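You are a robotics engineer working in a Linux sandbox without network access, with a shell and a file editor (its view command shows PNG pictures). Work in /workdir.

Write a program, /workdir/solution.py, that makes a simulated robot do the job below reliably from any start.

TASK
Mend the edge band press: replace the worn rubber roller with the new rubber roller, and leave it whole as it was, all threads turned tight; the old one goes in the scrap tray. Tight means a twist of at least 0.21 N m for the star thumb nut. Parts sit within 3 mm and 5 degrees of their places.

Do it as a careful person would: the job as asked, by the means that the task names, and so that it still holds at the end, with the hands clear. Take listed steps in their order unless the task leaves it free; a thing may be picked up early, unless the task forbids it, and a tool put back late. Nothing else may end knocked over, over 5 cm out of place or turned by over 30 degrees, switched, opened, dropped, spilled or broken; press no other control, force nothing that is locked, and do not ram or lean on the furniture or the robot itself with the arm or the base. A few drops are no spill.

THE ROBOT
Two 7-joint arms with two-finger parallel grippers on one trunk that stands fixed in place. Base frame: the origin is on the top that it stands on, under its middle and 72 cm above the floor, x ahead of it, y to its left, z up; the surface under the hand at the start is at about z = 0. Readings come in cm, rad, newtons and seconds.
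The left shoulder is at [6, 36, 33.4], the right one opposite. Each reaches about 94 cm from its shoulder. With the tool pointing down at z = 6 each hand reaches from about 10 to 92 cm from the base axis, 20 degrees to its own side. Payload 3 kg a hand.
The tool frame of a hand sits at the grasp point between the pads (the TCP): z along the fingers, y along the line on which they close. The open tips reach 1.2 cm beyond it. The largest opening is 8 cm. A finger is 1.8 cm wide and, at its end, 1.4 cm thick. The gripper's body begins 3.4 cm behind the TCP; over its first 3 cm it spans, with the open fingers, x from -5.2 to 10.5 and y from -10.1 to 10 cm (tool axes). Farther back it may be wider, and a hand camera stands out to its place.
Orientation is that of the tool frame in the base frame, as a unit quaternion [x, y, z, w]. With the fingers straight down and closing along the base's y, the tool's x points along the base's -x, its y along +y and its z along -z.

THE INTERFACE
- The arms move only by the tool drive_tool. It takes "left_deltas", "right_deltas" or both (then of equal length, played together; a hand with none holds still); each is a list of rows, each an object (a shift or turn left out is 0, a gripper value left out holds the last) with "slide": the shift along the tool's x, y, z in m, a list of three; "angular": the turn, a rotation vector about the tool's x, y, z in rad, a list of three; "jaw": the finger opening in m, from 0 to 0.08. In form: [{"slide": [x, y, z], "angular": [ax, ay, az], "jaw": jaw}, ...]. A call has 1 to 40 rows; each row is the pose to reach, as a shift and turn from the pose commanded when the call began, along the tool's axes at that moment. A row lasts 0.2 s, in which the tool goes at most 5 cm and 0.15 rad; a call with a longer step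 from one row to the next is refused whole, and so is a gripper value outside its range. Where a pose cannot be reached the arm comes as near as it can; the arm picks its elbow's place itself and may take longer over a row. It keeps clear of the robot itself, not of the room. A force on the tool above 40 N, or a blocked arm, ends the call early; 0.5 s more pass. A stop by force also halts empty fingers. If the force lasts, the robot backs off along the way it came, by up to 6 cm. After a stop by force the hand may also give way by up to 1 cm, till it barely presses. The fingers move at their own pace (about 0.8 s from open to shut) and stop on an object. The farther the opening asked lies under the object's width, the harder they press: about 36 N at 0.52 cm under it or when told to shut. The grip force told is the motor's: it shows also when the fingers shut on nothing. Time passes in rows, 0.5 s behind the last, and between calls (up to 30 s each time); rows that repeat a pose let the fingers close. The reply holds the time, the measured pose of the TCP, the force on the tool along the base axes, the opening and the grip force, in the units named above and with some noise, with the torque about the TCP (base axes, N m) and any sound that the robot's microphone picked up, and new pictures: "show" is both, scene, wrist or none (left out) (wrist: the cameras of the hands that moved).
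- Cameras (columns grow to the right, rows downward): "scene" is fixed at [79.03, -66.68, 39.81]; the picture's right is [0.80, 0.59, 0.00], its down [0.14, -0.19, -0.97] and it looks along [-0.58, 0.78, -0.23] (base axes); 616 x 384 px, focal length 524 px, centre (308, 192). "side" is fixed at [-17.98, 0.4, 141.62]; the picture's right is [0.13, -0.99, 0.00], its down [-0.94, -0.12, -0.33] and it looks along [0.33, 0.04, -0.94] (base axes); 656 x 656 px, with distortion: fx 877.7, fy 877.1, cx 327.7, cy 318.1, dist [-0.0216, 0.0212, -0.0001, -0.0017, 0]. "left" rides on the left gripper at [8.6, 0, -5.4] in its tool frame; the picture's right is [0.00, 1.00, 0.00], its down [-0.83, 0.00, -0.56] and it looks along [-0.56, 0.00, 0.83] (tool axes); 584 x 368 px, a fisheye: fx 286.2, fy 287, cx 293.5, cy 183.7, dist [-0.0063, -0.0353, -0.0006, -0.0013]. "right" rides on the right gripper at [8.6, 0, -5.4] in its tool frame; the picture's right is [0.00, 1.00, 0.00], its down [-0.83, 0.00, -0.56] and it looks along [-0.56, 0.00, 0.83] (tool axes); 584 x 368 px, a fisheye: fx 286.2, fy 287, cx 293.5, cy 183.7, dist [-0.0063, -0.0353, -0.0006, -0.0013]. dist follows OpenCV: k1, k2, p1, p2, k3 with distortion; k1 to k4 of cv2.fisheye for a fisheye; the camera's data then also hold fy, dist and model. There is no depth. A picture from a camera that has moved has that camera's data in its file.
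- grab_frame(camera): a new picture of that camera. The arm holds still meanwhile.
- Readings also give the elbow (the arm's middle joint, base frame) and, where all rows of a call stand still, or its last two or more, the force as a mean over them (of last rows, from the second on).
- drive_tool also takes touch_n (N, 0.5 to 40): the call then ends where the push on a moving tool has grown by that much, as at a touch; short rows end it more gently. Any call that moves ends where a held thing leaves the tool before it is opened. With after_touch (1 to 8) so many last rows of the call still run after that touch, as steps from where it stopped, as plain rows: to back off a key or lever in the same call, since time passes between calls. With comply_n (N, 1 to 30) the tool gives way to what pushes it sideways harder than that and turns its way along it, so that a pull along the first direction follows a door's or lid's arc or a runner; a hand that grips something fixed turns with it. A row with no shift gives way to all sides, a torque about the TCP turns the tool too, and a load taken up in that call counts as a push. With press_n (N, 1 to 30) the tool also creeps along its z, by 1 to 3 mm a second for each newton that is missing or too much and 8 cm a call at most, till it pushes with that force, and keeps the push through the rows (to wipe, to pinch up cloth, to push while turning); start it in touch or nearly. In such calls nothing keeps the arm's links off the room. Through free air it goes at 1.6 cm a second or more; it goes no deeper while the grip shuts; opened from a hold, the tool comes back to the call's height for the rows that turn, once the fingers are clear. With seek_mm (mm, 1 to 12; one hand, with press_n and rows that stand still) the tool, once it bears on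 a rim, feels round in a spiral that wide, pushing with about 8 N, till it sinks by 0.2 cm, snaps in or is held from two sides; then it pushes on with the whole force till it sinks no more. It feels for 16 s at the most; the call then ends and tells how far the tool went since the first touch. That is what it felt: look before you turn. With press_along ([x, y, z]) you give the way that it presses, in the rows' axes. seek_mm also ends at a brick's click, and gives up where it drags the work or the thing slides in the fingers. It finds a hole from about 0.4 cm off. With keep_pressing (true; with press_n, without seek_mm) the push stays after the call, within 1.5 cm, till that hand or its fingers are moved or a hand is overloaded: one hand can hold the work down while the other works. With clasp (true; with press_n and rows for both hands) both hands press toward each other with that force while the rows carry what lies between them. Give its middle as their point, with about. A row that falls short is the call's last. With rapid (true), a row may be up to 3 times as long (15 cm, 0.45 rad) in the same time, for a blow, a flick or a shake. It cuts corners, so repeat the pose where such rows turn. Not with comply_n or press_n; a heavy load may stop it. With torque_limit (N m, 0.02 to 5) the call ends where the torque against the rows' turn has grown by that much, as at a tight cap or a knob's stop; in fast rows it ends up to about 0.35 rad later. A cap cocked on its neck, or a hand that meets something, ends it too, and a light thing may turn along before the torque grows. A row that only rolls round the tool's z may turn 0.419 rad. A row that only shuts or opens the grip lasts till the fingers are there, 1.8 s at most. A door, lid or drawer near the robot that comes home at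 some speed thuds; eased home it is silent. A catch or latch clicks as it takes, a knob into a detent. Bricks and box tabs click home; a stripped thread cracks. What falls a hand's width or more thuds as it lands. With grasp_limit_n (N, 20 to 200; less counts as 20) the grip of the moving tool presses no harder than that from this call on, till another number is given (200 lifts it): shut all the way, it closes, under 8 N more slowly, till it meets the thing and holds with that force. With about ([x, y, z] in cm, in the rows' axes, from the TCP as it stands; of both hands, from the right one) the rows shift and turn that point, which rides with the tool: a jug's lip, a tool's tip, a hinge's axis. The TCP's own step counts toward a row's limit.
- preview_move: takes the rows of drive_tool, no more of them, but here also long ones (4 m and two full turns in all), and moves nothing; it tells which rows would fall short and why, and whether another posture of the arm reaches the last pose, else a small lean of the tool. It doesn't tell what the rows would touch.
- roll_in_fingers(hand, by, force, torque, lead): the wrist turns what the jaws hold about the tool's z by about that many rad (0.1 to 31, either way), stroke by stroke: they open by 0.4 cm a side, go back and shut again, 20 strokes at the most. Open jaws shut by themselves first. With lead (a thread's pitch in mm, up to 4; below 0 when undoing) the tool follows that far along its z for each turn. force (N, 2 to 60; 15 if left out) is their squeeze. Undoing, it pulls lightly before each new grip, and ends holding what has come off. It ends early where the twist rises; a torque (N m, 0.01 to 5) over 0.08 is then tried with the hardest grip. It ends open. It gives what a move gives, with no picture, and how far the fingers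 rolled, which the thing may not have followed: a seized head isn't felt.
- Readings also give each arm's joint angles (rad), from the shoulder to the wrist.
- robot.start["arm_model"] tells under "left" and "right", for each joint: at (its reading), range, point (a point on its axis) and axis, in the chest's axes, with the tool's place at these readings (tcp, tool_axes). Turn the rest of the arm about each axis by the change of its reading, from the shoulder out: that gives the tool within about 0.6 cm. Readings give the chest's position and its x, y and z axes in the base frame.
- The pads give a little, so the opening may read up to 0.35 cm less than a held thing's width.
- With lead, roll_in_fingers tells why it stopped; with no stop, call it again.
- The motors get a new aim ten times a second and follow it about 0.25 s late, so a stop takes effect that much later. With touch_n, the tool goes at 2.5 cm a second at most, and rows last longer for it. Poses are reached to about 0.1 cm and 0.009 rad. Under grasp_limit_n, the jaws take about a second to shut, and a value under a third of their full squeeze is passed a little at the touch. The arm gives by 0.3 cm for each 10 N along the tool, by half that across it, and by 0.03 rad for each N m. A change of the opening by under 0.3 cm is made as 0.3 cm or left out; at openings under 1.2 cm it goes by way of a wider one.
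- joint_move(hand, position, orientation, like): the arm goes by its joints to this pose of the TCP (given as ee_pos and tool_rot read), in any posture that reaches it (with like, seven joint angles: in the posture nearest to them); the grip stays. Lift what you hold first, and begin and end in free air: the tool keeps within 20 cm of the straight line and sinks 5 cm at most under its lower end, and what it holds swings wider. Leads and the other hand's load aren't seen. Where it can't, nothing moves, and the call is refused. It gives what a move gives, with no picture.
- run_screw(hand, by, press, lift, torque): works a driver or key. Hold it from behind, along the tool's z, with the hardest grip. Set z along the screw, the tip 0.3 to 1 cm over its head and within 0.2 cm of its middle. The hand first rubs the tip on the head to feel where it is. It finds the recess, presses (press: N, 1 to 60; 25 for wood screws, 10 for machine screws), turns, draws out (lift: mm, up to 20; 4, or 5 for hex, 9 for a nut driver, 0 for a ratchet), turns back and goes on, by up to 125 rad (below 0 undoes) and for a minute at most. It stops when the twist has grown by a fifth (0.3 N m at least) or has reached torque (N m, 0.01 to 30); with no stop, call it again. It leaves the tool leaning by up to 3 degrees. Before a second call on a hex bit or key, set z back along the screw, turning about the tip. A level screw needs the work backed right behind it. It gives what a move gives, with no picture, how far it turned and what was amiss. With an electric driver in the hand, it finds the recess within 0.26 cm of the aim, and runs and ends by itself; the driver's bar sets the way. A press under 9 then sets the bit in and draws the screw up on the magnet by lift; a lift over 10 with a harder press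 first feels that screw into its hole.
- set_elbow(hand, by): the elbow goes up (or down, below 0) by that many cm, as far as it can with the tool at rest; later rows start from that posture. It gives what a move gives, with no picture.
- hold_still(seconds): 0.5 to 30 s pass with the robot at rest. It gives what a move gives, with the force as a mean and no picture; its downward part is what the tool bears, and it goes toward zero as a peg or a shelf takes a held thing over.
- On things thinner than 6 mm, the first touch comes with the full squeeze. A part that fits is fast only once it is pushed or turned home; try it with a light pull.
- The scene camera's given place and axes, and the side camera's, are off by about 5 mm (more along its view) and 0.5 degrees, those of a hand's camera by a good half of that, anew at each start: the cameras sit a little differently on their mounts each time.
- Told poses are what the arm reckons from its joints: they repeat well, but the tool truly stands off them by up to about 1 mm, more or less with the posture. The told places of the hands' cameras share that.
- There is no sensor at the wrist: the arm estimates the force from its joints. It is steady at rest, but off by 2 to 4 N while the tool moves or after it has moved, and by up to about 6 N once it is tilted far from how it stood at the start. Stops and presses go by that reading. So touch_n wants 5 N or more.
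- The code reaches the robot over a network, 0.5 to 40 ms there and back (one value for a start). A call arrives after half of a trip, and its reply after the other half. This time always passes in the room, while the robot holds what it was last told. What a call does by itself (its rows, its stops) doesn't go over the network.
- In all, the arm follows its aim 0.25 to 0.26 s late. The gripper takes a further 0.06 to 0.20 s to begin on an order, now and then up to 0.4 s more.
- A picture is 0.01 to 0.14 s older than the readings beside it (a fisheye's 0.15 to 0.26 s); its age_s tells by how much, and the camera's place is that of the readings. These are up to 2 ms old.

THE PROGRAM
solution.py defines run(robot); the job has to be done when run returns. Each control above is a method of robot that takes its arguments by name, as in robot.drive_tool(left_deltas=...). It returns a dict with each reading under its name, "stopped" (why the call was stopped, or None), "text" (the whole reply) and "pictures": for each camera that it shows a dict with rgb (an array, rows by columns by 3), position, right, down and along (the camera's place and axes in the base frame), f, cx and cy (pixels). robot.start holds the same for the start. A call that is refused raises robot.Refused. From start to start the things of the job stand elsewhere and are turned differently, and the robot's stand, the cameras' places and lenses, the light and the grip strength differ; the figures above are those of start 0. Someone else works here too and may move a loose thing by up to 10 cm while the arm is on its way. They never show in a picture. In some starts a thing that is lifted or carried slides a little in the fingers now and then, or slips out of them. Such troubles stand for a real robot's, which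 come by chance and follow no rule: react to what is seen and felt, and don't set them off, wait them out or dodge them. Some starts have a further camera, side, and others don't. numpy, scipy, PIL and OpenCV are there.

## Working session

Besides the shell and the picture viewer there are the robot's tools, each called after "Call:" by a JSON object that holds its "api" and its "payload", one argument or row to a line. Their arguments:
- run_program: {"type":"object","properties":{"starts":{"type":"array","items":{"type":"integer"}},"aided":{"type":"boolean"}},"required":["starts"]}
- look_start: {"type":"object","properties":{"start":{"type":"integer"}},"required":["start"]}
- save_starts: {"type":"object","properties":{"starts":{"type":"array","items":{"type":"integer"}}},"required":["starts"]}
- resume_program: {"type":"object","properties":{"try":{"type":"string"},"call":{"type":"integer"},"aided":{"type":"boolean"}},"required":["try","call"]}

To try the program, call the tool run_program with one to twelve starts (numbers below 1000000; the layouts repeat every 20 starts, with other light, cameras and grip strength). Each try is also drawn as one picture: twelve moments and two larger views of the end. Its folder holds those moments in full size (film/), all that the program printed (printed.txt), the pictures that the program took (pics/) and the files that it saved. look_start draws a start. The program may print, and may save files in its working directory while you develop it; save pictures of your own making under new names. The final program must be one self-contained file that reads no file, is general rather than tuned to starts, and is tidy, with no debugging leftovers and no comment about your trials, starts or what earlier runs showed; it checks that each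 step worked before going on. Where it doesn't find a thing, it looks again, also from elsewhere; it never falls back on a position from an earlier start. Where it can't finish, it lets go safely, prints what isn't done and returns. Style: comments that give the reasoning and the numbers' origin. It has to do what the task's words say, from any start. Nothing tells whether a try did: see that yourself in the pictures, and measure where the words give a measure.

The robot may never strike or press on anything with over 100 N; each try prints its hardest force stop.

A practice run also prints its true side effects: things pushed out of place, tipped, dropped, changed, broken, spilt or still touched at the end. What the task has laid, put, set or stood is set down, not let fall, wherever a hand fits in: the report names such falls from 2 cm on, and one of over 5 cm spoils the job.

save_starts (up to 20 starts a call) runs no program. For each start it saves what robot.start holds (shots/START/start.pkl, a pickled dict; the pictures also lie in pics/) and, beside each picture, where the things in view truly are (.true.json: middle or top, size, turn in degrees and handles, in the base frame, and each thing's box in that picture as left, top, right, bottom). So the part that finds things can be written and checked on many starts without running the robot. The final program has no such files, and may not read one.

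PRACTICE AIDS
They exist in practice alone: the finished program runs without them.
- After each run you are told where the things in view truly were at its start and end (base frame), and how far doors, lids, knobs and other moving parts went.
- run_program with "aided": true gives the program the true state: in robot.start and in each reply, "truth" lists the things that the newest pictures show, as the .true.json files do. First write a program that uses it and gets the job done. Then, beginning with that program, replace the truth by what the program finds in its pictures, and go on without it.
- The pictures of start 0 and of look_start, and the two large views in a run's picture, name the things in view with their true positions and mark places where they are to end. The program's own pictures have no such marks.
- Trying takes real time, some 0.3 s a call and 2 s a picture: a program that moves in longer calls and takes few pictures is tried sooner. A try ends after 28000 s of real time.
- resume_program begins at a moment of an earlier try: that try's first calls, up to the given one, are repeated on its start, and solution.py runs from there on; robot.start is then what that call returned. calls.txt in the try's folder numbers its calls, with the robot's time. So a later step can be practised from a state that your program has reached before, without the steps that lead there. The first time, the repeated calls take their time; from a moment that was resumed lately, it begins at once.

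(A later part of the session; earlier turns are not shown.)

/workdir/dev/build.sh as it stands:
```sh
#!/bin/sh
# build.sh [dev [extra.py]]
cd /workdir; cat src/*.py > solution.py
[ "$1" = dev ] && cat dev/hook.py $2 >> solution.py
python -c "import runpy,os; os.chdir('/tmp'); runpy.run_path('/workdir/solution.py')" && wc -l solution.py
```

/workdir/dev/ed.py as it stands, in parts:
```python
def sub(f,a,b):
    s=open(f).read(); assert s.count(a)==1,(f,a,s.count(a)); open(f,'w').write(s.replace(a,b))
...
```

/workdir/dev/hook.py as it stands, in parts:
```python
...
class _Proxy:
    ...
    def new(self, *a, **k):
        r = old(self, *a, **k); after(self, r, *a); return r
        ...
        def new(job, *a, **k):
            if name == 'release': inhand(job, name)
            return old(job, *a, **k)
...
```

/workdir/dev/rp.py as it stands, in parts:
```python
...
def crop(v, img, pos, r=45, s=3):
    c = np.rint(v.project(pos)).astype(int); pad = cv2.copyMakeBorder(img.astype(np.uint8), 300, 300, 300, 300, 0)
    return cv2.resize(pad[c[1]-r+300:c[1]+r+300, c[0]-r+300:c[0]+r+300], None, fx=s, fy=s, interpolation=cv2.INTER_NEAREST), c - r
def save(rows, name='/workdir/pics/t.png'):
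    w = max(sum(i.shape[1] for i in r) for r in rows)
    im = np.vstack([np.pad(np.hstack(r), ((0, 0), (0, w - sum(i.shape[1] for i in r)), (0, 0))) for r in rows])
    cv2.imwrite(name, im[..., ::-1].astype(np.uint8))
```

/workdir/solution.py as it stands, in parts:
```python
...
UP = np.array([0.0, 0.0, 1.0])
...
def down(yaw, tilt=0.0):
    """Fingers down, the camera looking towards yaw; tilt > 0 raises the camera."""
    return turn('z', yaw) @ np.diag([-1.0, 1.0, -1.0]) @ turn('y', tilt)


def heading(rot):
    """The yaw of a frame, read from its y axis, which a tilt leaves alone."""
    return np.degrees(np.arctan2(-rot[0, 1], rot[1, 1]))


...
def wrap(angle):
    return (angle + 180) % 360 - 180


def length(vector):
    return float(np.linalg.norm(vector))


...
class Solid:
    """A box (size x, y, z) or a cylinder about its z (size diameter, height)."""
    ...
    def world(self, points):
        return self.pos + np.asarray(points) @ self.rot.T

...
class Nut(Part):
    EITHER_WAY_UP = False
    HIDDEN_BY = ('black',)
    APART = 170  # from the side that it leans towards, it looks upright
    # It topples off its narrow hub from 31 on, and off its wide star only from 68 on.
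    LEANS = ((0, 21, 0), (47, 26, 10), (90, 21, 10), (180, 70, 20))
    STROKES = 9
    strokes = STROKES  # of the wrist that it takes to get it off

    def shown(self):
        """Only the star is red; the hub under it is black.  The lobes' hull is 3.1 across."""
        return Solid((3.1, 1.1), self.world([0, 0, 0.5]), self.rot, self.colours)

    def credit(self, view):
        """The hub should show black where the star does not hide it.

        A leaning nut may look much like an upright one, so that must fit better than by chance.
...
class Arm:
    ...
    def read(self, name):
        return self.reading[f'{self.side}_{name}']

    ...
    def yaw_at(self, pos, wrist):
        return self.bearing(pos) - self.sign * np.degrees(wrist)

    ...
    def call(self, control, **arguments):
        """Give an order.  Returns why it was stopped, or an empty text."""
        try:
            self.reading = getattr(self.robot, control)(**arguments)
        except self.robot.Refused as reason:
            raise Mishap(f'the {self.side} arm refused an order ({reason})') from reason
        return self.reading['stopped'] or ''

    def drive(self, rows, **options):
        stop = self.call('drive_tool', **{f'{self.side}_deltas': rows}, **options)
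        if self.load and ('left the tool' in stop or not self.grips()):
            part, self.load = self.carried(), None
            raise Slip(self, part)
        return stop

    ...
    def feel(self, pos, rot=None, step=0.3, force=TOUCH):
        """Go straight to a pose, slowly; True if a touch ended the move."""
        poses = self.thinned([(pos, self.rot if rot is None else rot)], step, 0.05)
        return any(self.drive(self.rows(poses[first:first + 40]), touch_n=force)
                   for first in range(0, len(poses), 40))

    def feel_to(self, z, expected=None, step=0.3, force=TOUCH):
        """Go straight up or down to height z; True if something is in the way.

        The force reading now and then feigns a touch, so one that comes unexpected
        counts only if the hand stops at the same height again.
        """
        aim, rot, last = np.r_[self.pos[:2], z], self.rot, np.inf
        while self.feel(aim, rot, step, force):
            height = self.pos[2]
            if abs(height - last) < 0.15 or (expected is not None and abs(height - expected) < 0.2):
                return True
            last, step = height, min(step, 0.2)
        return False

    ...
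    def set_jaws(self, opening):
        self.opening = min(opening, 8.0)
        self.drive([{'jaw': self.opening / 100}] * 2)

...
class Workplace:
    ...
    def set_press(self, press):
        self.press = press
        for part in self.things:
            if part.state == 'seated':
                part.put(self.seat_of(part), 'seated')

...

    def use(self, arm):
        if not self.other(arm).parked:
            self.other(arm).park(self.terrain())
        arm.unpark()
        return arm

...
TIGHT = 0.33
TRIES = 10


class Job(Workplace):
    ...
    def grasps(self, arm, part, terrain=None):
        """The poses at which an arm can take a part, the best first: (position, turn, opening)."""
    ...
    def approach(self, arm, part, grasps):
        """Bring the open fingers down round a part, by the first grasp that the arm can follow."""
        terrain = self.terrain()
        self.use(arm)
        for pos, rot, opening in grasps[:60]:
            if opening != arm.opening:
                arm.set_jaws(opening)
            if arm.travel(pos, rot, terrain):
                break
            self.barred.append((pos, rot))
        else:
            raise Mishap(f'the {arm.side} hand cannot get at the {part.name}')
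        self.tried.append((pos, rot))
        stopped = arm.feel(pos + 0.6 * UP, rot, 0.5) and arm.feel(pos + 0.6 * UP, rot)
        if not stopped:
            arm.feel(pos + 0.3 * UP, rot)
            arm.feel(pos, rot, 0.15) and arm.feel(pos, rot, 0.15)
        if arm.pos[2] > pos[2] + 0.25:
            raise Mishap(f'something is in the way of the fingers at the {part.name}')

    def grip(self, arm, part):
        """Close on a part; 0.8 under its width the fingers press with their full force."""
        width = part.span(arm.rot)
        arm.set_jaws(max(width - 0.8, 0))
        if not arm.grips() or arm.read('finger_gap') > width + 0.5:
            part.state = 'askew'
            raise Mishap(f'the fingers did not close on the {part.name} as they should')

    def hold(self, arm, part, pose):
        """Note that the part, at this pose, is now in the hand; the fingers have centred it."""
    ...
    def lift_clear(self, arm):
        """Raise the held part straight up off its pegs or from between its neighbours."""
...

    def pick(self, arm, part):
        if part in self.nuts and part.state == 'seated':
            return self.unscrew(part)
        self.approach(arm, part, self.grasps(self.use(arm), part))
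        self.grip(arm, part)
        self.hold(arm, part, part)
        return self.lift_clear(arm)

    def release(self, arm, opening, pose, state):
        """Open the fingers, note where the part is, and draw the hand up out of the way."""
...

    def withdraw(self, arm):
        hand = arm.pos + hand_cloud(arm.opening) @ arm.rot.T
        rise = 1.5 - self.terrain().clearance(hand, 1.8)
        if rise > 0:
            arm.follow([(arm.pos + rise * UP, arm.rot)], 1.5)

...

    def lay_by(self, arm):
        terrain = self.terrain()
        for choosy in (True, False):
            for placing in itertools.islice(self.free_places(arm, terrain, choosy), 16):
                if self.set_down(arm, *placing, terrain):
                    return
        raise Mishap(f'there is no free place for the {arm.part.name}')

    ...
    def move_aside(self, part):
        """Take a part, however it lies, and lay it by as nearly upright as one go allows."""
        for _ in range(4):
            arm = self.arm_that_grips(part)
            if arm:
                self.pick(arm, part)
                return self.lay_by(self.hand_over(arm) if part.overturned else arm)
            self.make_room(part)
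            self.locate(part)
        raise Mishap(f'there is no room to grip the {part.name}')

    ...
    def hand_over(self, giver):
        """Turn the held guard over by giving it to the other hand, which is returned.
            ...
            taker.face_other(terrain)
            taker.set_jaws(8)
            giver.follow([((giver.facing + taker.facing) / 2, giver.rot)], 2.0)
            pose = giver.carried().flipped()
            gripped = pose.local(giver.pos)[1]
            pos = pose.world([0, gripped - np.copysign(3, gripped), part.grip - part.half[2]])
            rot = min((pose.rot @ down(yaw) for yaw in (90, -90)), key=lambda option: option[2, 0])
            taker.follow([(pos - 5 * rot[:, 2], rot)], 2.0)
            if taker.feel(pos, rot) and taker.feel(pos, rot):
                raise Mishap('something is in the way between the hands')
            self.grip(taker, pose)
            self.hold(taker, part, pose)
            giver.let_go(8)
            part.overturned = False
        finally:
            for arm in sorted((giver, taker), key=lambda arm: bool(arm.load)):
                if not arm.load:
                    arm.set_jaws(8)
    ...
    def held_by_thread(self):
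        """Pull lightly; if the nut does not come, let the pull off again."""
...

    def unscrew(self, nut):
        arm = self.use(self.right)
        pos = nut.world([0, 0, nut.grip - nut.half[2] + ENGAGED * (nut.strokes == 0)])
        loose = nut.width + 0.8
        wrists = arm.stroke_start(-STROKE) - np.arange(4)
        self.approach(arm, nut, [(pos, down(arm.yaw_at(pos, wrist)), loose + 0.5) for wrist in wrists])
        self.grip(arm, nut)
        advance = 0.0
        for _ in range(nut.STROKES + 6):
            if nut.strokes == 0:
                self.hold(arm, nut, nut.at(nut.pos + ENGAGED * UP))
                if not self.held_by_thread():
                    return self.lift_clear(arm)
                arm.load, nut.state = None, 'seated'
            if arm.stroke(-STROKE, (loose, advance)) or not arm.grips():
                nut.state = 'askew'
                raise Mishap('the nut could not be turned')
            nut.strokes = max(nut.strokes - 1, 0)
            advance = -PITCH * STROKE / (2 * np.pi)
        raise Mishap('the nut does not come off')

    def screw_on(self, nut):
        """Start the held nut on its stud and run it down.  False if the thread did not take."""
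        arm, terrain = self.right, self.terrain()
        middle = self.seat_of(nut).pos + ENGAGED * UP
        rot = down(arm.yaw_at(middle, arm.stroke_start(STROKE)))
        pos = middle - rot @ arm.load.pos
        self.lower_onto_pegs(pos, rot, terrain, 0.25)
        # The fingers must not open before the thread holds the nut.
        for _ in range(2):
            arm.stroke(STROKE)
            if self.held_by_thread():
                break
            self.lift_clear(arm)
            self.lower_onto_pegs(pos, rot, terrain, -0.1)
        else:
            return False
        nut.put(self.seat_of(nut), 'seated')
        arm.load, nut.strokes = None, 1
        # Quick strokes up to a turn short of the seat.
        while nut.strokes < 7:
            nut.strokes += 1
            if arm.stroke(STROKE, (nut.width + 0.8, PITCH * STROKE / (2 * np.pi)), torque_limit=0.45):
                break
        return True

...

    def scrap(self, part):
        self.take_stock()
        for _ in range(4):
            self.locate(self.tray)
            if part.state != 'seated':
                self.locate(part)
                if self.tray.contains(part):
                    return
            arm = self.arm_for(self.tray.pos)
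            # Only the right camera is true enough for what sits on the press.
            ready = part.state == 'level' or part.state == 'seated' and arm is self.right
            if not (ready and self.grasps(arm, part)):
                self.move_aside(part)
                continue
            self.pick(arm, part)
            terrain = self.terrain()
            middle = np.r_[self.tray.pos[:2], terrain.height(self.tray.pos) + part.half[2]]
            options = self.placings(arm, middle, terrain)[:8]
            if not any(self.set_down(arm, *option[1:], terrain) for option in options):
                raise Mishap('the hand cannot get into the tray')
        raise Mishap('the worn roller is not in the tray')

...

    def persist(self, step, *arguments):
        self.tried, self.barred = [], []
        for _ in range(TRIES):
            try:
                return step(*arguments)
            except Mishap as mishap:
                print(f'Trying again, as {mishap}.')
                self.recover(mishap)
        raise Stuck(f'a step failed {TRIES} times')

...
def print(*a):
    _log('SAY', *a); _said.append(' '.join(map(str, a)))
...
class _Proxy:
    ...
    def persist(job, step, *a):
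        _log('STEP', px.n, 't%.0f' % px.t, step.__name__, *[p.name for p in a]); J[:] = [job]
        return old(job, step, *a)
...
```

```bash
cd /workdir; cp -r src dev/src_ctx7; cat dev/ed.py; python - <<'EOF'
import sys; sys.path.insert(0,'dev')
from ed import *
sub(A, '''    def feel_to(self, z, expected=None''', '''    def feel_twice(self, pos, rot, step=0.3):
        """The force reading now and then feigns a touch; True only if a second go ends in one too."""
        return self.feel(pos, rot, step) and self.feel(pos, rot, min(step, 0.3))

    def feel_to(self, z, expected=None''')
sub(A, '''        The force reading now and then feigns a touch, so one that comes unexpected
        counts only if the hand stops at the same height again.
''', '''        A touch that is not at the expected height counts only if the hand stops there again.
''')
sub(J, '''        stopped = arm.feel(pos + 0.6 * UP, rot, 0.5) and arm.feel(pos + 0.6 * UP, rot)
        if not stopped:
            arm.feel(pos + 0.3 * UP, rot)
            arm.feel(pos, rot, 0.15) and arm.feel(pos, rot, 0.15)
''', '''        # A stop takes effect 0.25 s late, so the hand slows down as the fingertips near the board.
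        if not arm.feel_twice(pos + 0.6 * UP, rot, 0.5):
            arm.feel(pos + 0.3 * UP, rot)
            arm.feel_twice(pos, rot, 0.15)
''')
sub(J, '''            if taker.feel(pos, rot) and taker.feel(pos, rot):
''', '''            if taker.feel_twice(pos, rot):
''')
sub(J, '''            return self.unscrew(part)
        self.approach(arm, part, self.grasps(self.use(arm), part))
        self.grip(arm, part)
        self.hold(arm, part, part)
        return self.lift_clear(arm)
''', '''            self.unscrew(part)
        else:
            self.approach(arm, part, self.grasps(self.use(arm), part))
            self.grip(arm, part)
            self.hold(arm, part, part)
        self.lift_clear(arm)
''')
sub(J, '''    def unscrew(self, nut):
        arm =''', '''    def unscrew(self, nut):
        """Turn the nut till a light pull finds it free; it is then in the hand."""
        arm =''')
sub(J, '''                if not self.held_by_thread():
                    return self.lift_clear(arm)
''', '''                if not self.held_by_thread():
                    return
''')
sub(J, '''                return self.lay_by(self.hand_over(arm) if part.overturned else arm)
''', '''                self.lay_by(self.hand_over(arm) if part.overturned else arm)
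                return
''')
sub(J, '''                return step(*arguments)
            except Mishap as mishap:
''', '''                step(*arguments)
                return
            except (Mishap, ValueError) as mishap:  # a fit to a bad picture raises ValueError
''')
sub(J, '''    def persist(self, step, *arguments):
''', '''    def persist(self, step, *arguments):
        """Do a step.  Each try begins by looking, so it takes up the work wherever that stands."""
''')
sub(G, '''    STROKES = 9
    strokes = STROKES  # of the wrist that it takes to get it off
''', '''    STROKES = 9        # of the wrist, each 0.75 of a turn, cover the 6.1 turns of its thread
    strokes = STROKES  # how many of them it would take now to get it off
''')
sub(J, '''TRIES = 10
''', '''TRIES = 10  # of a step; one fall may use up several, as a part is stood up in stages
''')
sub(J, '''        # Quick strokes up to a turn short of the seat.
''', '''        # Seven quick strokes make 5.2 turns, which ends about a turn short of the seat.
''')
sub(J, '''    def lay_by(self, arm):
''', '''    def lay_by(self, arm):
        """Put the held part down on the board."""
''')
sub(J, '''    def pick(self, arm, part):
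''', '''    def pick(self, arm, part):
        """Take a part whose pose is known, and lift it clear."""
''')
sub(J, '''    def withdraw(self, arm):
''', '''    def withdraw(self, arm):
        """Raise the hand till it is as clear of everything as a route needs it to be."""
''')
sub(J, '''    def scrap(self, part):
''', '''    def scrap(self, part):
        """Set the part down in the tray; done only when a look shows it there."""
''')
sub(W, '''    def use(self, arm):
''', '''    def use(self, arm):
        """Make way for an arm: the two never work over the board at the same time."""
''')
EOF
dev/build.sh; awk 'length>110 {print FILENAME": "FNR}' src/*.py; python -m pyflakes solution.py 2>&1 | head; grep -n -i "trial\|start [0-9]\|truth\|debug\|TODO\|open(" solution.py | head
```

```text
def sub(f,a,b):
    s=open(f).read(); assert s.count(a)==1,(f,a,s.count(a)); open(f,'w').write(s.replace(a,b))
def cut(f,a,b,new):
    s=open(f).read(); assert s.count(a)==1,(f,a,s.count(a)); i=s.index(a); j=s.index(b,i) if b else len(s); open(f,'w').write(s[:i]+new+s[j:])
G,V,A,W,J,H=['/workdir/'+x for x in ('src/a_geometry.py','src/b_vision.py','src/c_arm.py','src/d_workplace.py','src/e_job.py','dev/hook.py')]
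1965 solution.py
python3.13: No module named pyflakes
```

Call:
{"api": "run_program", "payload": {
  "starts": [100,101,102,103,104,105,106,107,108,109],
  "aided": false
}}

```text
start 100: the program ran to its end; ended at 1226 s after 650 calls; force stops 0; side effects: none; picture: runs/030_start100/film.png
truly, at the start (base frame, cm): steel roller middle [22.9, 13.0, 6.8], turned -90.0 degrees; steel roller middle [22.9, 3.0, 6.8], turned -90.0 degrees; new rubber roller middle [15.7, -11.3, 3.8], turned 124.0 degrees; brass collar middle [22.9, 8.0, 8.8], turned -90.0 degrees; roller yoke middle [22.9, 8.0, 9.8], turned -90.0 degrees; spacer sleeve middle [22.9, 17.8, 11.1], turned -90.0 degrees; spacer sleeve middle [22.9, -1.8, 11.1], turned -90.0 degrees; finger guard middle [22.9, 8.0, 12.3], turned -90.0 degrees; star thumb nut middle [22.9, 17.8, 13.6], turned -90.0 degrees; star thumb nut middle [22.9, -1.8, 13.6], turned -90.0 degrees; worn rubber roller middle [22.9, 8.0, 6.2], turned -90.0 degrees; scrap top [23.9, -24.0, 2.2], turned -90.0 degrees; hinge leaflet middle [59.4, -14.5, 13.3], turned -90.0 degrees; press leaflet middle [59.4, 30.5, 13.3], turned -90.0 degrees; lid middle [76.0, 6.0, 23.6], turned 70.0 degrees
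truly, at the end (base frame, cm): steel roller middle [22.8, 13.0, 6.8], turned -90.0 degrees; steel roller middle [22.8, 3.0, 6.8], turned -90.0 degrees; new rubber roller middle [22.8, 8.0, 6.2], turned 144.0 degrees; brass collar middle [22.8, 8.0, 8.8], turned -60.0 degrees; roller yoke middle [22.8, 7.9, 9.8], turned -90.0 degrees; spacer sleeve middle [22.9, 17.8, 11.1], turned -149.0 degrees; spacer sleeve middle [22.8, -1.8, 11.1], turned -40.0 degrees; finger guard middle [22.8, 8.0, 12.3], turned -90.0 degrees; star thumb nut middle [22.8, 17.8, 13.6], turned -38.0 degrees; star thumb nut middle [22.8, -1.8, 13.6], turned -90.0 degrees; worn rubber roller middle [23.9, -23.9, 4.2], turned -90.0 degrees; scrap top [23.9, -24.1, 2.2], turned -90.0 degrees
Trying again, as the star nut slipped out of the fingers.
The press is mended, and the worn roller is in the scrap tray.

start 101: the program ran to its end; ended at 1209 s after 630 calls; force stops 0; side effects: none; picture: runs/030_start101/film.png
truly, at the start (base frame, cm): steel roller middle [22.9, 23.0, 6.8], turned -90.0 degrees; steel roller middle [22.9, 13.0, 6.8], turned -90.0 degrees; new rubber roller middle [19.9, -1.0, 3.8], turned -90.0 degrees; brass collar middle [22.9, 18.0, 8.8], turned -90.0 degrees; roller yoke middle [22.9, 18.0, 9.8], turned -90.0 degrees; spacer sleeve middle [22.9, 27.8, 11.1], turned -90.0 degrees; spacer sleeve middle [22.9, 8.2, 11.1], turned -90.0 degrees; finger guard middle [22.9, 18.0, 12.3], turned -90.0 degrees; star thumb nut middle [22.9, 27.8, 13.6], turned -90.0 degrees; star thumb nut middle [22.9, 8.2, 13.6], turned -90.0 degrees; worn rubber roller middle [22.9, 18.0, 6.2], turned -90.0 degrees; scrap top [23.9, -14.0, 2.2], turned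 -90.0 degrees; lid middle [76.0, 16.0, 23.6], turned 70.0 degrees; hinge leaflet middle [59.4, -4.5, 13.3], turned -90.0 degrees; white spirit bottle middle [76.0, 16.0, 12.2], turned 70.0 degrees; press leaflet middle [59.4, 40.5, 13.3], turned -90.0 degrees
truly, at the end (base frame, cm): steel roller middle [22.9, 23.0, 6.8], turned -90.0 degrees; steel roller middle [22.9, 13.0, 6.8], turned -90.0 degrees; new rubber roller middle [22.9, 18.0, 6.2], turned -110.0 degrees; brass collar middle [22.9, 18.0, 8.8], turned -70.0 degrees; roller yoke middle [22.9, 18.1, 9.8], turned -90.0 degrees; spacer sleeve middle [22.9, 27.9, 11.1], turned -61.0 degrees; spacer sleeve middle [22.9, 8.2, 11.1], turned -59.0 degrees; finger guard middle [22.8, 18.0, 12.3], turned -90.0 degrees; star thumb nut middle [22.9, 27.8, 13.6], turned -142.0 degrees; star thumb nut middle [22.9, 8.2, 13.6], turned -105.0 degrees; worn rubber roller middle [23.9, -13.8, 4.2], turned -80.0 degrees; scrap top [23.9, -14.0, 2.2], turned -90.0 degrees; lid middle [76.0, 16.0, 23.6], turned 70.0 degrees
Trying again, as the finger guard slipped out of the fingers.
The press is mended, and the worn roller is in the scrap tray.

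start 102: the program ran to its end; ended at 1167 s after 613 calls; force stops 0; side effects: none; picture: runs/030_start102/film.png
truly, at the start (base frame, cm): steel roller middle [27.9, 18.0, 6.8], turned -90.0 degrees; steel roller middle [27.9, 8.0, 6.8], turned -90.0 degrees; new rubber roller middle [19.8, -5.6, 3.8], turned -106.0 degrees; brass collar middle [27.9, 13.0, 8.8], turned -90.0 degrees; roller yoke middle [27.9, 13.0, 9.8], turned -90.0 degrees; finger guard middle [27.9, 13.0, 12.3], turned -90.0 degrees; star thumb nut middle [27.9, 22.8, 13.6], turned -90.0 degrees; star thumb nut middle [27.9, 3.2, 13.6], turned -90.0 degrees; worn rubber roller middle [27.9, 13.0, 6.2], turned -90.0 degrees; scrap top [28.9, -19.0, 2.2], turned -90.0 degrees; press leaflet middle [64.4, 35.5, 13.3], turned -90.0 degrees; lid middle [81.0, 11.0, 23.6], turned 70.0 degrees; hinge leaflet middle [64.4, -9.5, 13.3], turned -90.0 degrees; white spirit bottle middle [81.0, 11.0, 12.2], turned 70.0 degrees
truly, at the end (base frame, cm): steel roller middle [27.9, 17.9, 6.8], turned -90.0 degrees; steel roller middle [27.9, 8.0, 6.8], turned -90.0 degrees; new rubber roller middle [27.9, 13.0, 6.2], turned -86.0 degrees; brass collar middle [27.9, 13.0, 8.8], turned -90.0 degrees; roller yoke middle [27.9, 13.0, 9.8], turned -90.0 degrees; spacer sleeve middle [27.8, 3.1, 11.1], turned -19.0 degrees; finger guard middle [27.8, 13.0, 12.3], turned -90.0 degrees; star thumb nut middle [27.9, 22.7, 13.6], turned -116.0 degrees; star thumb nut middle [27.9, 3.1, 13.6], turned -114.0 degrees; worn rubber roller middle [28.8, -19.2, 4.2], turned -111.0 degrees; scrap top [28.9, -19.0, 2.2], turned -90.0 degrees
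Trying again, as the fingers did not close on the star nut as they should.
The press is mended, and the worn roller is in the scrap tray.

start 103: the program ran to its end; ended at 1117 s after 581 calls; force stops 0; side effects: none; picture: runs/030_start103/film.png
truly, at the start (base frame, cm): steel roller middle [22.9, 23.0, 6.8], turned -90.0 degrees; steel roller middle [22.9, 13.0, 6.8], turned -90.0 degrees; new rubber roller middle [22.9, -3.7, 3.8], turned 96.0 degrees; brass collar middle [22.9, 18.0, 8.8], turned -90.0 degrees; roller yoke middle [22.9, 18.0, 9.8], turned -90.0 degrees; finger guard middle [22.9, 18.0, 12.3], turned -90.0 degrees; star thumb nut middle [22.9, 27.8, 13.6], turned -90.0 degrees; star thumb nut middle [22.9, 8.2, 13.6], turned -90.0 degrees; worn rubber roller middle [22.9, 18.0, 6.2], turned -90.0 degrees; scrap top [23.9, -14.0, 2.2], turned -90.0 degrees; lid middle [76.0, 16.0, 23.6], turned 70.0 degrees; hinge leaflet middle [59.4, -4.5, 13.3], turned -90.0 degrees; press leaflet middle [59.4, 40.5, 13.3], turned -90.0 degrees; white spirit bottle middle [76.0, 16.0, 12.2], turned 70.0 degrees; press job board middle [31.9, 18.0, 1.9], turned -90.0 degrees
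truly, at the end (base frame, cm): steel roller middle [22.9, 23.0, 6.8], turned -90.0 degrees; steel roller middle [22.9, 13.0, 6.8], turned -90.0 degrees; new rubber roller middle [23.0, 17.9, 6.2], turned 75.0 degrees; brass collar middle [22.9, 17.9, 8.8], turned -85.0 degrees; roller yoke middle [22.9, 17.9, 9.8], turned -90.0 degrees; spacer sleeve middle [22.9, 8.1, 11.1], turned -20.0 degrees; finger guard middle [23.0, 18.0, 12.3], turned -90.0 degrees; star thumb nut middle [22.9, 27.8, 13.6], turned -55.0 degrees; star thumb nut middle [22.9, 8.2, 13.6], turned 3.0 degrees; worn rubber roller middle [24.6, -14.2, 4.2], turned -89.0 degrees; scrap top [23.9, -14.0, 2.2], turned -90.0 degrees; lid middle [76.0, 16.0, 23.6], turned 70.0 degrees
The press is mended, and the worn roller is in the scrap tray.

start 104: the program ran to its end; ended at 1175 s after 615 calls; force stops 0; side effects: none; picture: runs/030_start104/film.png
truly, at the start (base frame, cm): steel roller middle [27.9, 13.0, 6.8], turned -90.0 degrees; steel roller middle [27.9, 3.0, 6.8], turned -90.0 degrees; new rubber roller middle [32.5, -12.5, 3.8], turned -171.0 degrees; brass collar middle [27.9, 8.0, 8.8], turned -90.0 degrees; roller yoke middle [27.9, 8.0, 9.8], turned -90.0 degrees; finger guard middle [27.9, 8.0, 12.3], turned -90.0 degrees; star thumb nut middle [27.9, 17.8, 13.6], turned -90.0 degrees; star thumb nut middle [27.9, -1.8, 13.6], turned -90.0 degrees; worn rubber roller middle [27.9, 8.0, 6.2], turned -90.0 degrees; scrap top [28.9, -24.0, 2.2], turned -90.0 degrees; press leaflet middle [64.4, 30.5, 13.3], turned -90.0 degrees; hinge leaflet middle [64.4, -14.5, 13.3], turned -90.0 degrees; lid middle [81.0, 6.0, 23.6], turned 70.0 degrees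; white spirit bottle middle [81.0, 6.0, 12.2], turned 70.0 degrees
truly, at the end (base frame, cm): steel roller middle [27.9, 13.0, 6.8], turned -90.0 degrees; steel roller middle [27.8, 3.0, 6.8], turned -90.0 degrees; new rubber roller middle [27.8, 8.0, 6.2], turned 174.0 degrees; brass collar middle [27.8, 8.0, 8.8], turned -75.0 degrees; roller yoke middle [27.9, 8.0, 9.8], turned -90.0 degrees; spacer sleeve middle [27.8, -1.8, 11.1], turned -84.0 degrees; finger guard middle [27.8, 8.0, 12.3], turned -90.0 degrees; star thumb nut middle [27.9, 17.8, 13.6], turned -78.0 degrees; star thumb nut middle [27.8, -1.8, 13.6], turned -107.0 degrees; worn rubber roller middle [29.2, -23.9, 4.2], turned -119.0 degrees; scrap top [28.9, -24.0, 2.2], turned -90.0 degrees
Trying again, as the new roller did not go on.
The press is mended, and the worn roller is in the scrap tray.

start 105: the program ran to its end; ended at 1135 s after 594 calls; force stops 0; side effects: none; picture: runs/030_start105/film.png
truly, at the start (base frame, cm): steel roller middle [27.9, 18.0, 6.8], turned -90.0 degrees; steel roller middle [27.9, 8.0, 6.8], turned -90.0 degrees; new rubber roller middle [20.7, -8.2, 3.8], turned -132.0 degrees; brass collar middle [27.9, 13.0, 8.8], turned -90.0 degrees; roller yoke middle [27.9, 13.0, 9.8], turned -90.0 degrees; spacer sleeve middle [27.9, 22.8, 11.1], turned -90.0 degrees; spacer sleeve middle [27.9, 3.2, 11.1], turned -90.0 degrees; finger guard middle [27.9, 13.0, 12.3], turned -90.0 degrees; star thumb nut middle [27.9, 22.8, 13.6], turned -90.0 degrees; star thumb nut middle [27.9, 3.2, 13.6], turned -90.0 degrees; worn rubber roller middle [27.9, 13.0, 6.2], turned -90.0 degrees; scrap top [28.9, -19.0, 2.2], turned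 -90.0 degrees; hinge leaflet middle [64.4, -9.5, 13.3], turned -90.0 degrees; press leaflet middle [64.4, 35.5, 13.3], turned -90.0 degrees; lid middle [81.0, 11.0, 23.6], turned 70.0 degrees; press job board middle [36.9, 13.0, 1.9], turned -90.0 degrees
truly, at the end (base frame, cm): steel roller middle [27.9, 18.0, 6.8], turned -90.0 degrees; steel roller middle [27.9, 8.0, 6.8], turned -90.0 degrees; new rubber roller middle [27.9, 13.0, 6.2], turned -113.0 degrees; brass collar middle [27.9, 12.9, 8.8], turned -90.0 degrees; roller yoke middle [27.9, 13.0, 9.8], turned -90.0 degrees; spacer sleeve middle [27.9, 22.7, 11.1], turned -59.0 degrees; spacer sleeve middle [27.8, 3.2, 11.1], turned -59.0 degrees; finger guard middle [27.9, 13.0, 12.3], turned -91.0 degrees; star thumb nut middle [27.9, 22.8, 13.6], turned -30.0 degrees; star thumb nut middle [27.9, 3.2, 13.6], turned -2.0 degrees; worn rubber roller middle [29.0, -19.2, 4.2], turned -90.0 degrees; scrap top [28.9, -19.1, 2.2], turned -90.0 degrees
The press is mended, and the worn roller is in the scrap tray.

start 106: the program ran to its end; ended at 1003 s after 516 calls; force stops 0; side effects: none; picture: runs/030_start106/film.png
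truly, at the start (base frame, cm): steel roller middle [22.9, 23.0, 6.8], turned -90.0 degrees; steel roller middle [22.9, 13.0, 6.8], turned -90.0 degrees; new rubber roller middle [15.1, 1.4, 3.8], turned 167.0 degrees; brass collar middle [22.9, 18.0, 8.8], turned -90.0 degrees; roller yoke middle [22.9, 18.0, 9.8], turned -90.0 degrees; spacer sleeve middle [22.9, 8.2, 11.1], turned -90.0 degrees; finger guard middle [22.9, 18.0, 12.3], turned -90.0 degrees; star thumb nut middle [22.9, 27.8, 13.6], turned -90.0 degrees; star thumb nut middle [22.9, 8.2, 13.6], turned -90.0 degrees; worn rubber roller middle [22.9, 18.0, 6.2], turned -90.0 degrees; scrap top [27.2, -7.4, 2.2], turned 51.0 degrees; lid middle [76.0, 16.0, 23.6], turned 70.0 degrees; hinge leaflet middle [59.4, -4.5, 13.3], turned -90.0 degrees; white spirit bottle middle [76.0, 16.0, 12.2], turned 70.0 degrees; press job board middle [31.9, 18.0, 1.9], turned -90.0 degrees; press leaflet middle [59.4, 40.5, 13.3], turned -90.0 degrees
truly, at the end (base frame, cm): steel roller middle [22.9, 23.0, 6.8], turned -90.0 degrees; steel roller middle [22.9, 13.0, 6.8], turned -90.0 degrees; new rubber roller middle [22.9, 18.0, 6.2], turned 177.0 degrees; brass collar middle [22.8, 17.9, 8.8], turned -60.0 degrees; roller yoke middle [22.8, 18.0, 9.8], turned -90.0 degrees; spacer sleeve middle [22.9, 8.2, 11.1], turned -113.0 degrees; finger guard middle [22.8, 17.9, 12.3], turned -90.0 degrees; star thumb nut middle [22.9, 27.8, 13.6], turned -17.0 degrees; star thumb nut middle [22.9, 8.2, 13.6], turned 23.0 degrees; worn rubber roller middle [27.1, -7.5, 4.2], turned -150.0 degrees; scrap top [27.2, -7.4, 2.2], turned 51.0 degrees; lid middle [76.0, 16.0, 23.6], turned 70.0 degrees
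The press is mended, and the worn roller is in the scrap tray.

start 107: the program ran to its end; ended at 1212 s after 631 calls; force stops 1, the hardest at 40 N; side effects: none; picture: runs/030_start107/film.png
truly, at the start (base frame, cm): steel roller middle [27.9, 8.0, 6.8], turned -90.0 degrees; steel roller middle [27.9, -2.0, 6.8], turned -90.0 degrees; new rubber roller middle [15.2, -18.4, 2.2], turned 94.0 degrees; brass collar middle [27.9, 3.0, 8.8], turned -90.0 degrees; roller yoke middle [27.9, 3.0, 9.8], turned -90.0 degrees; spacer sleeve middle [27.9, 12.8, 11.1], turned -90.0 degrees; spacer sleeve middle [27.9, -6.8, 11.1], turned -90.0 degrees; finger guard middle [27.9, 3.0, 12.3], turned -90.0 degrees; star thumb nut middle [27.9, 12.8, 13.6], turned -90.0 degrees; star thumb nut middle [27.9, -6.8, 13.6], turned -90.0 degrees; worn rubber roller middle [27.9, 3.0, 6.2], turned -90.0 degrees; scrap top [29.9, -21.3, 2.2], turned 6.0 degrees; lid middle [81.0, 1.0, 23.6], turned 70.0 degrees; press leaflet middle [64.4, 25.5, 13.3], turned -90.0 degrees; hinge leaflet middle [64.4, -19.5, 13.3], turned -90.0 degrees; white spirit bottle middle [81.0, 1.0, 12.2], turned 70.0 degrees
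truly, at the end (base frame, cm): steel roller middle [27.9, 8.0, 6.8], turned -90.0 degrees; steel roller middle [27.9, -2.0, 6.8], turned -90.0 degrees; new rubber roller middle [27.9, 3.0, 6.2], turned -83.0 degrees; brass collar middle [27.9, 3.0, 8.8], turned -90.0 degrees; roller yoke middle [28.0, 3.0, 9.8], turned -90.0 degrees; spacer sleeve middle [27.9, 12.9, 11.1], turned -80.0 degrees; spacer sleeve middle [27.9, -6.7, 11.1], turned -109.0 degrees; finger guard middle [28.0, 3.0, 12.3], turned -90.0 degrees; star thumb nut middle [27.9, 12.8, 13.6], turned -122.0 degrees; star thumb nut middle [27.9, -6.8, 13.6], turned -111.0 degrees; worn rubber roller middle [30.0, -22.0, 4.2], turned -90.0 degrees; scrap top [30.0, -21.3, 2.2], turned 6.0 degrees
The press is mended, and the worn roller is in the scrap tray.

start 108: the program ran to its end; ended at 1135 s after 591 calls; force stops 0; side effects: none; picture: runs/030_start108/film.png
truly, at the start (base frame, cm): steel roller middle [27.9, 18.0, 6.8], turned -90.0 degrees; steel roller middle [27.9, 8.0, 6.8], turned -90.0 degrees; new rubber roller middle [26.1, -8.3, 3.8], turned -45.0 degrees; roller yoke middle [27.9, 13.0, 9.8], turned -90.0 degrees; finger guard middle [27.9, 13.0, 12.3], turned -90.0 degrees; star thumb nut middle [27.9, 22.8, 13.6], turned -90.0 degrees; star thumb nut middle [27.9, 3.2, 13.6], turned -90.0 degrees; worn rubber roller middle [27.9, 13.0, 6.2], turned -90.0 degrees; scrap top [28.9, -19.0, 2.2], turned -90.0 degrees; hinge leaflet middle [64.4, -9.5, 13.3], turned -90.0 degrees; press leaflet middle [64.4, 35.5, 13.3], turned -90.0 degrees; lid middle [81.0, 11.0, 23.6], turned 70.0 degrees; press job board middle [36.9, 13.0, 1.9], turned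 -90.0 degrees; scrap tray middle [28.9, -19.0, 3.6], turned -90.0 degrees; press base middle [27.4, 13.0, 7.8], turned -90.0 degrees
truly, at the end (base frame, cm): steel roller middle [27.9, 18.0, 6.8], turned -90.0 degrees; steel roller middle [27.9, 8.0, 6.8], turned -90.0 degrees; new rubber roller middle [27.9, 13.0, 6.2], turned -45.0 degrees; brass collar middle [27.9, 13.1, 8.8], turned -90.0 degrees; roller yoke middle [27.9, 13.1, 9.8], turned -90.0 degrees; spacer sleeve middle [27.9, 3.2, 11.1], turned -81.0 degrees; finger guard middle [27.9, 13.0, 12.3], turned -90.0 degrees; star thumb nut middle [27.9, 22.8, 13.6], turned -164.0 degrees; star thumb nut middle [27.9, 3.2, 13.6], turned -112.0 degrees; worn rubber roller middle [28.7, -19.2, 4.2], turned -80.0 degrees; scrap top [28.9, -19.0, 2.2], turned -90.0 degrees
The press is mended, and the worn roller is in the scrap tray.

start 109: the program ran to its end; ended at 1099 s after 583 calls; force stops 0; side effects: none; picture: runs/030_start109/film.png
truly, at the start (base frame, cm): steel roller middle [22.9, 23.0, 6.8], turned -90.0 degrees; steel roller middle [22.9, 13.0, 6.8], turned -90.0 degrees; new rubber roller middle [27.5, -2.9, 3.8], turned -19.0 degrees; brass collar middle [22.9, 18.0, 8.8], turned -90.0 degrees; roller yoke middle [22.9, 18.0, 9.8], turned -90.0 degrees; spacer sleeve middle [22.9, 27.8, 11.1], turned -90.0 degrees; spacer sleeve middle [22.9, 8.2, 11.1], turned -90.0 degrees; finger guard middle [22.9, 18.0, 12.3], turned -90.0 degrees; star thumb nut middle [22.9, 27.8, 13.6], turned -90.0 degrees; star thumb nut middle [22.9, 8.2, 13.6], turned -90.0 degrees; worn rubber roller middle [22.9, 18.0, 6.2], turned -90.0 degrees; scrap top [23.9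, -14.0, 2.2], turned -90.0 degrees; lid middle [76.0, 16.0, 23.6], turned 70.0 degrees; hinge leaflet middle [59.4, -4.5, 13.3], turned -90.0 degrees; press leaflet middle [59.4, 40.5, 13.3], turned -90.0 degrees; white spirit bottle middle [76.0, 16.0, 12.2], turned 70.0 degrees
truly, at the end (base frame, cm): steel roller middle [22.9, 22.9, 6.8], turned -90.0 degrees; steel roller middle [22.9, 12.9, 6.8], turned -90.0 degrees; new rubber roller middle [22.9, 17.9, 6.2], turned -38.0 degrees; brass collar middle [22.9, 17.9, 8.8], turned -90.0 degrees; roller yoke middle [22.9, 17.9, 9.8], turned -90.0 degrees; spacer sleeve middle [22.9, 27.6, 11.1], turned -101.0 degrees; spacer sleeve middle [22.9, 8.1, 11.1], turned -80.0 degrees; finger guard middle [22.9, 18.0, 12.3], turned -90.0 degrees; star thumb nut middle [22.9, 27.7, 13.6], turned -69.0 degrees; star thumb nut middle [22.9, 8.1, 13.6], turned 7.0 degrees; worn rubber roller middle [24.4, -14.4, 4.2], turned -91.0 degrees; scrap top [23.9, -14.1, 2.2], turned -90.0 degrees; lid middle [76.0, 16.0, 23.6], turned 70.0 degrees
The press is mended, and the worn roller is in the scrap tray.
```

```bash
cd /workdir; cp solution.py dev/final_030.py; ls runs/030_start102 runs/030_start102/film; grep -n "roll_in" runs/030_start102/calls.txt | cut -c1-300; python - <<'EOF'
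from PIL import Image
print(Image.open('/workdir/runs/030_start102/film.png').size)
import glob
for f in sorted(glob.glob('/workdir/runs/030_start102/film/*'))[-3:]:
    try: print(f, Image.open(f).size)
    except Exception as e: print(f, e)
EOF
```

```text
runs/030_start102:
calls.txt
film
film.png
pics
printed.txt
solution.py

runs/030_start102/film:
00_0s.png
01_38s.png
02_77s.png
03_122s.png
04_185s.png
05_275s.png
06_381s.png
07_525s.png
08_724s.png
09_852s.png
10_1023s.png
11_1167s.png
538:538 970.9 s roll_in_fingers
539:539 983.5 s roll_in_fingers
575:575 1106.4 s roll_in_fingers
576:576 1119.0 s roll_in_fingers
(1280, 1000)
/workdir/runs/030_start102/film/09_852s.png (640, 400)
/workdir/runs/030_start102/film/10_1023s.png (640, 400)
/workdir/runs/030_start102/film/11_1167s.png (640, 400)
```

View /workdir/runs/030_start102/film.png

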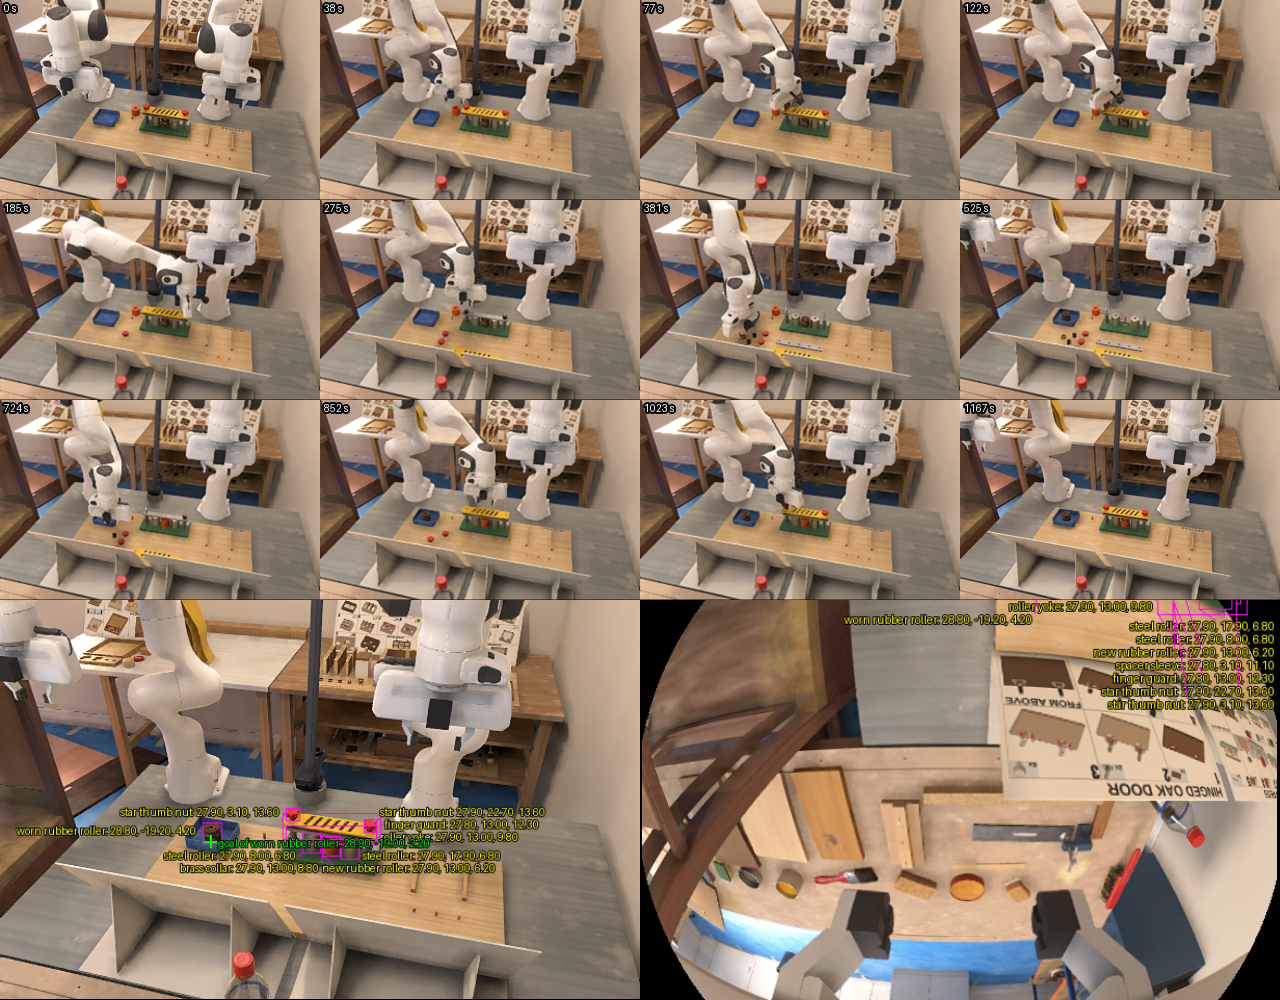

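```bash
cd /workdir; cat > dev/ends.py <<'EOF'
import sys,glob
from PIL import Image, ImageDraw
ds=sorted(glob.glob(f'/workdir/runs/{sys.argv[1]}_start*'))
W,H=560,250
sheet=Image.new('RGB',(W*2,H*((len(ds)+1)//2)))
for i,d in enumerate(ds):
    im=Image.open(sorted(glob.glob(d+'/film/*.png'))[-1]).convert('RGB').crop((160,185,440,310)).resize((W,H),Image.LANCZOS)
    ImageDraw.Draw(im).text((4,4),d.split('_')[-1],fill=(255,255,0))
    sheet.paste(im,(i%2*W,i//2*H))
sheet.save('/tmp/ends.png')
EOF
python dev/ends.py 030; for d in runs/030_start*; do echo $d $(grep -c roll_in $d/calls.txt); done
```

```text
runs/030_start100 4
runs/030_start101 4
runs/030_start102 4
runs/030_start103 4
runs/030_start104 4
runs/030_start105 4
runs/030_start106 4
runs/030_start107 4
runs/030_start108 4
runs/030_start109 4
```

View /tmp/ends.png

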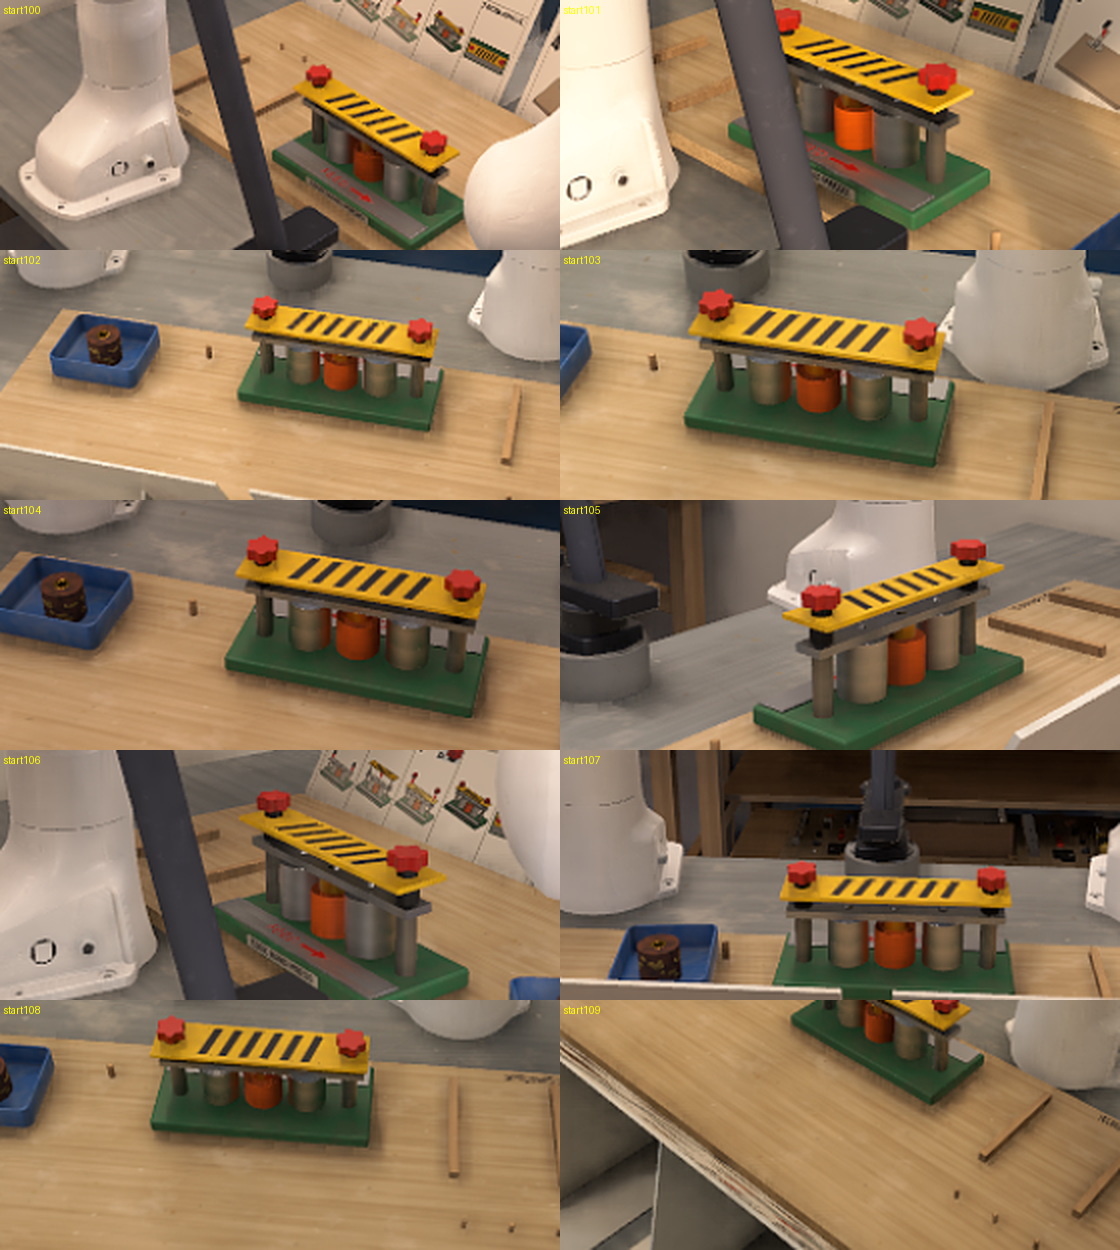

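```bash
cd /workdir; tail -3 runs/030_start102/calls.txt; tail -1 runs/030_start107/calls.txt; cat > dev/exp_tight.py <<'EOF'

def run(robot):
    job = Job(robot)
    arm = job.right
    job.left.parked = True; arm.parked = True
    for part in (*job.stack[:-1], job.new): part.state = 'seated'
    job.set_press(Solid((0, 0), (PX, PY, 0), np.eye(3)))
    for nut, way in zip(job.nuts, WAYS):
        pos = nut.world([0, 0, nut.grip - nut.half[2]])
        job.approach(job.use(arm), nut, [(pos, down(arm.yaw_at(pos, -0.8)), 4.6)])
        job.grip(arm, nut)
        def yaw():
            t = [t for t in robot.grab_frame(camera='right')['truth'] if t['name'] == 'star thumb nut']
            return min(t, key=lambda t: length(np.array(t['centre']) - nut.pos))['yaw']
        def torque():
            arm.call('hold_still', seconds=1.0); return arm.read('wrist_torque')[2]
        t0, y0, h0 = torque(), yaw(), heading(arm.rot)
        out = []
        for k in range(12):
            arm.drive([{'angular': [0, 0, way * 0.02]}] * 2)
            out.append('%.1f/%.1f/%.2f' % (wrap(heading(arm.rot) - h0), wrap(yaw() - y0), torque() - t0))
        print('tighter' if way > 0 else 'looser', 'hand/nut/torque', *out)
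        arm.set_jaws(4.7); job.withdraw(arm)
EOF
(cat src/*.py; echo "PX, PY, WAYS = 27.9, 12.95, (1, -1)"; cat dev/exp_tight.py) > solution.py
```

```text
611 1161.8 s preview_move
612 1165.8 s drive_tool
613 1166.8 s joint_move
631 1211.7 s joint_move
```

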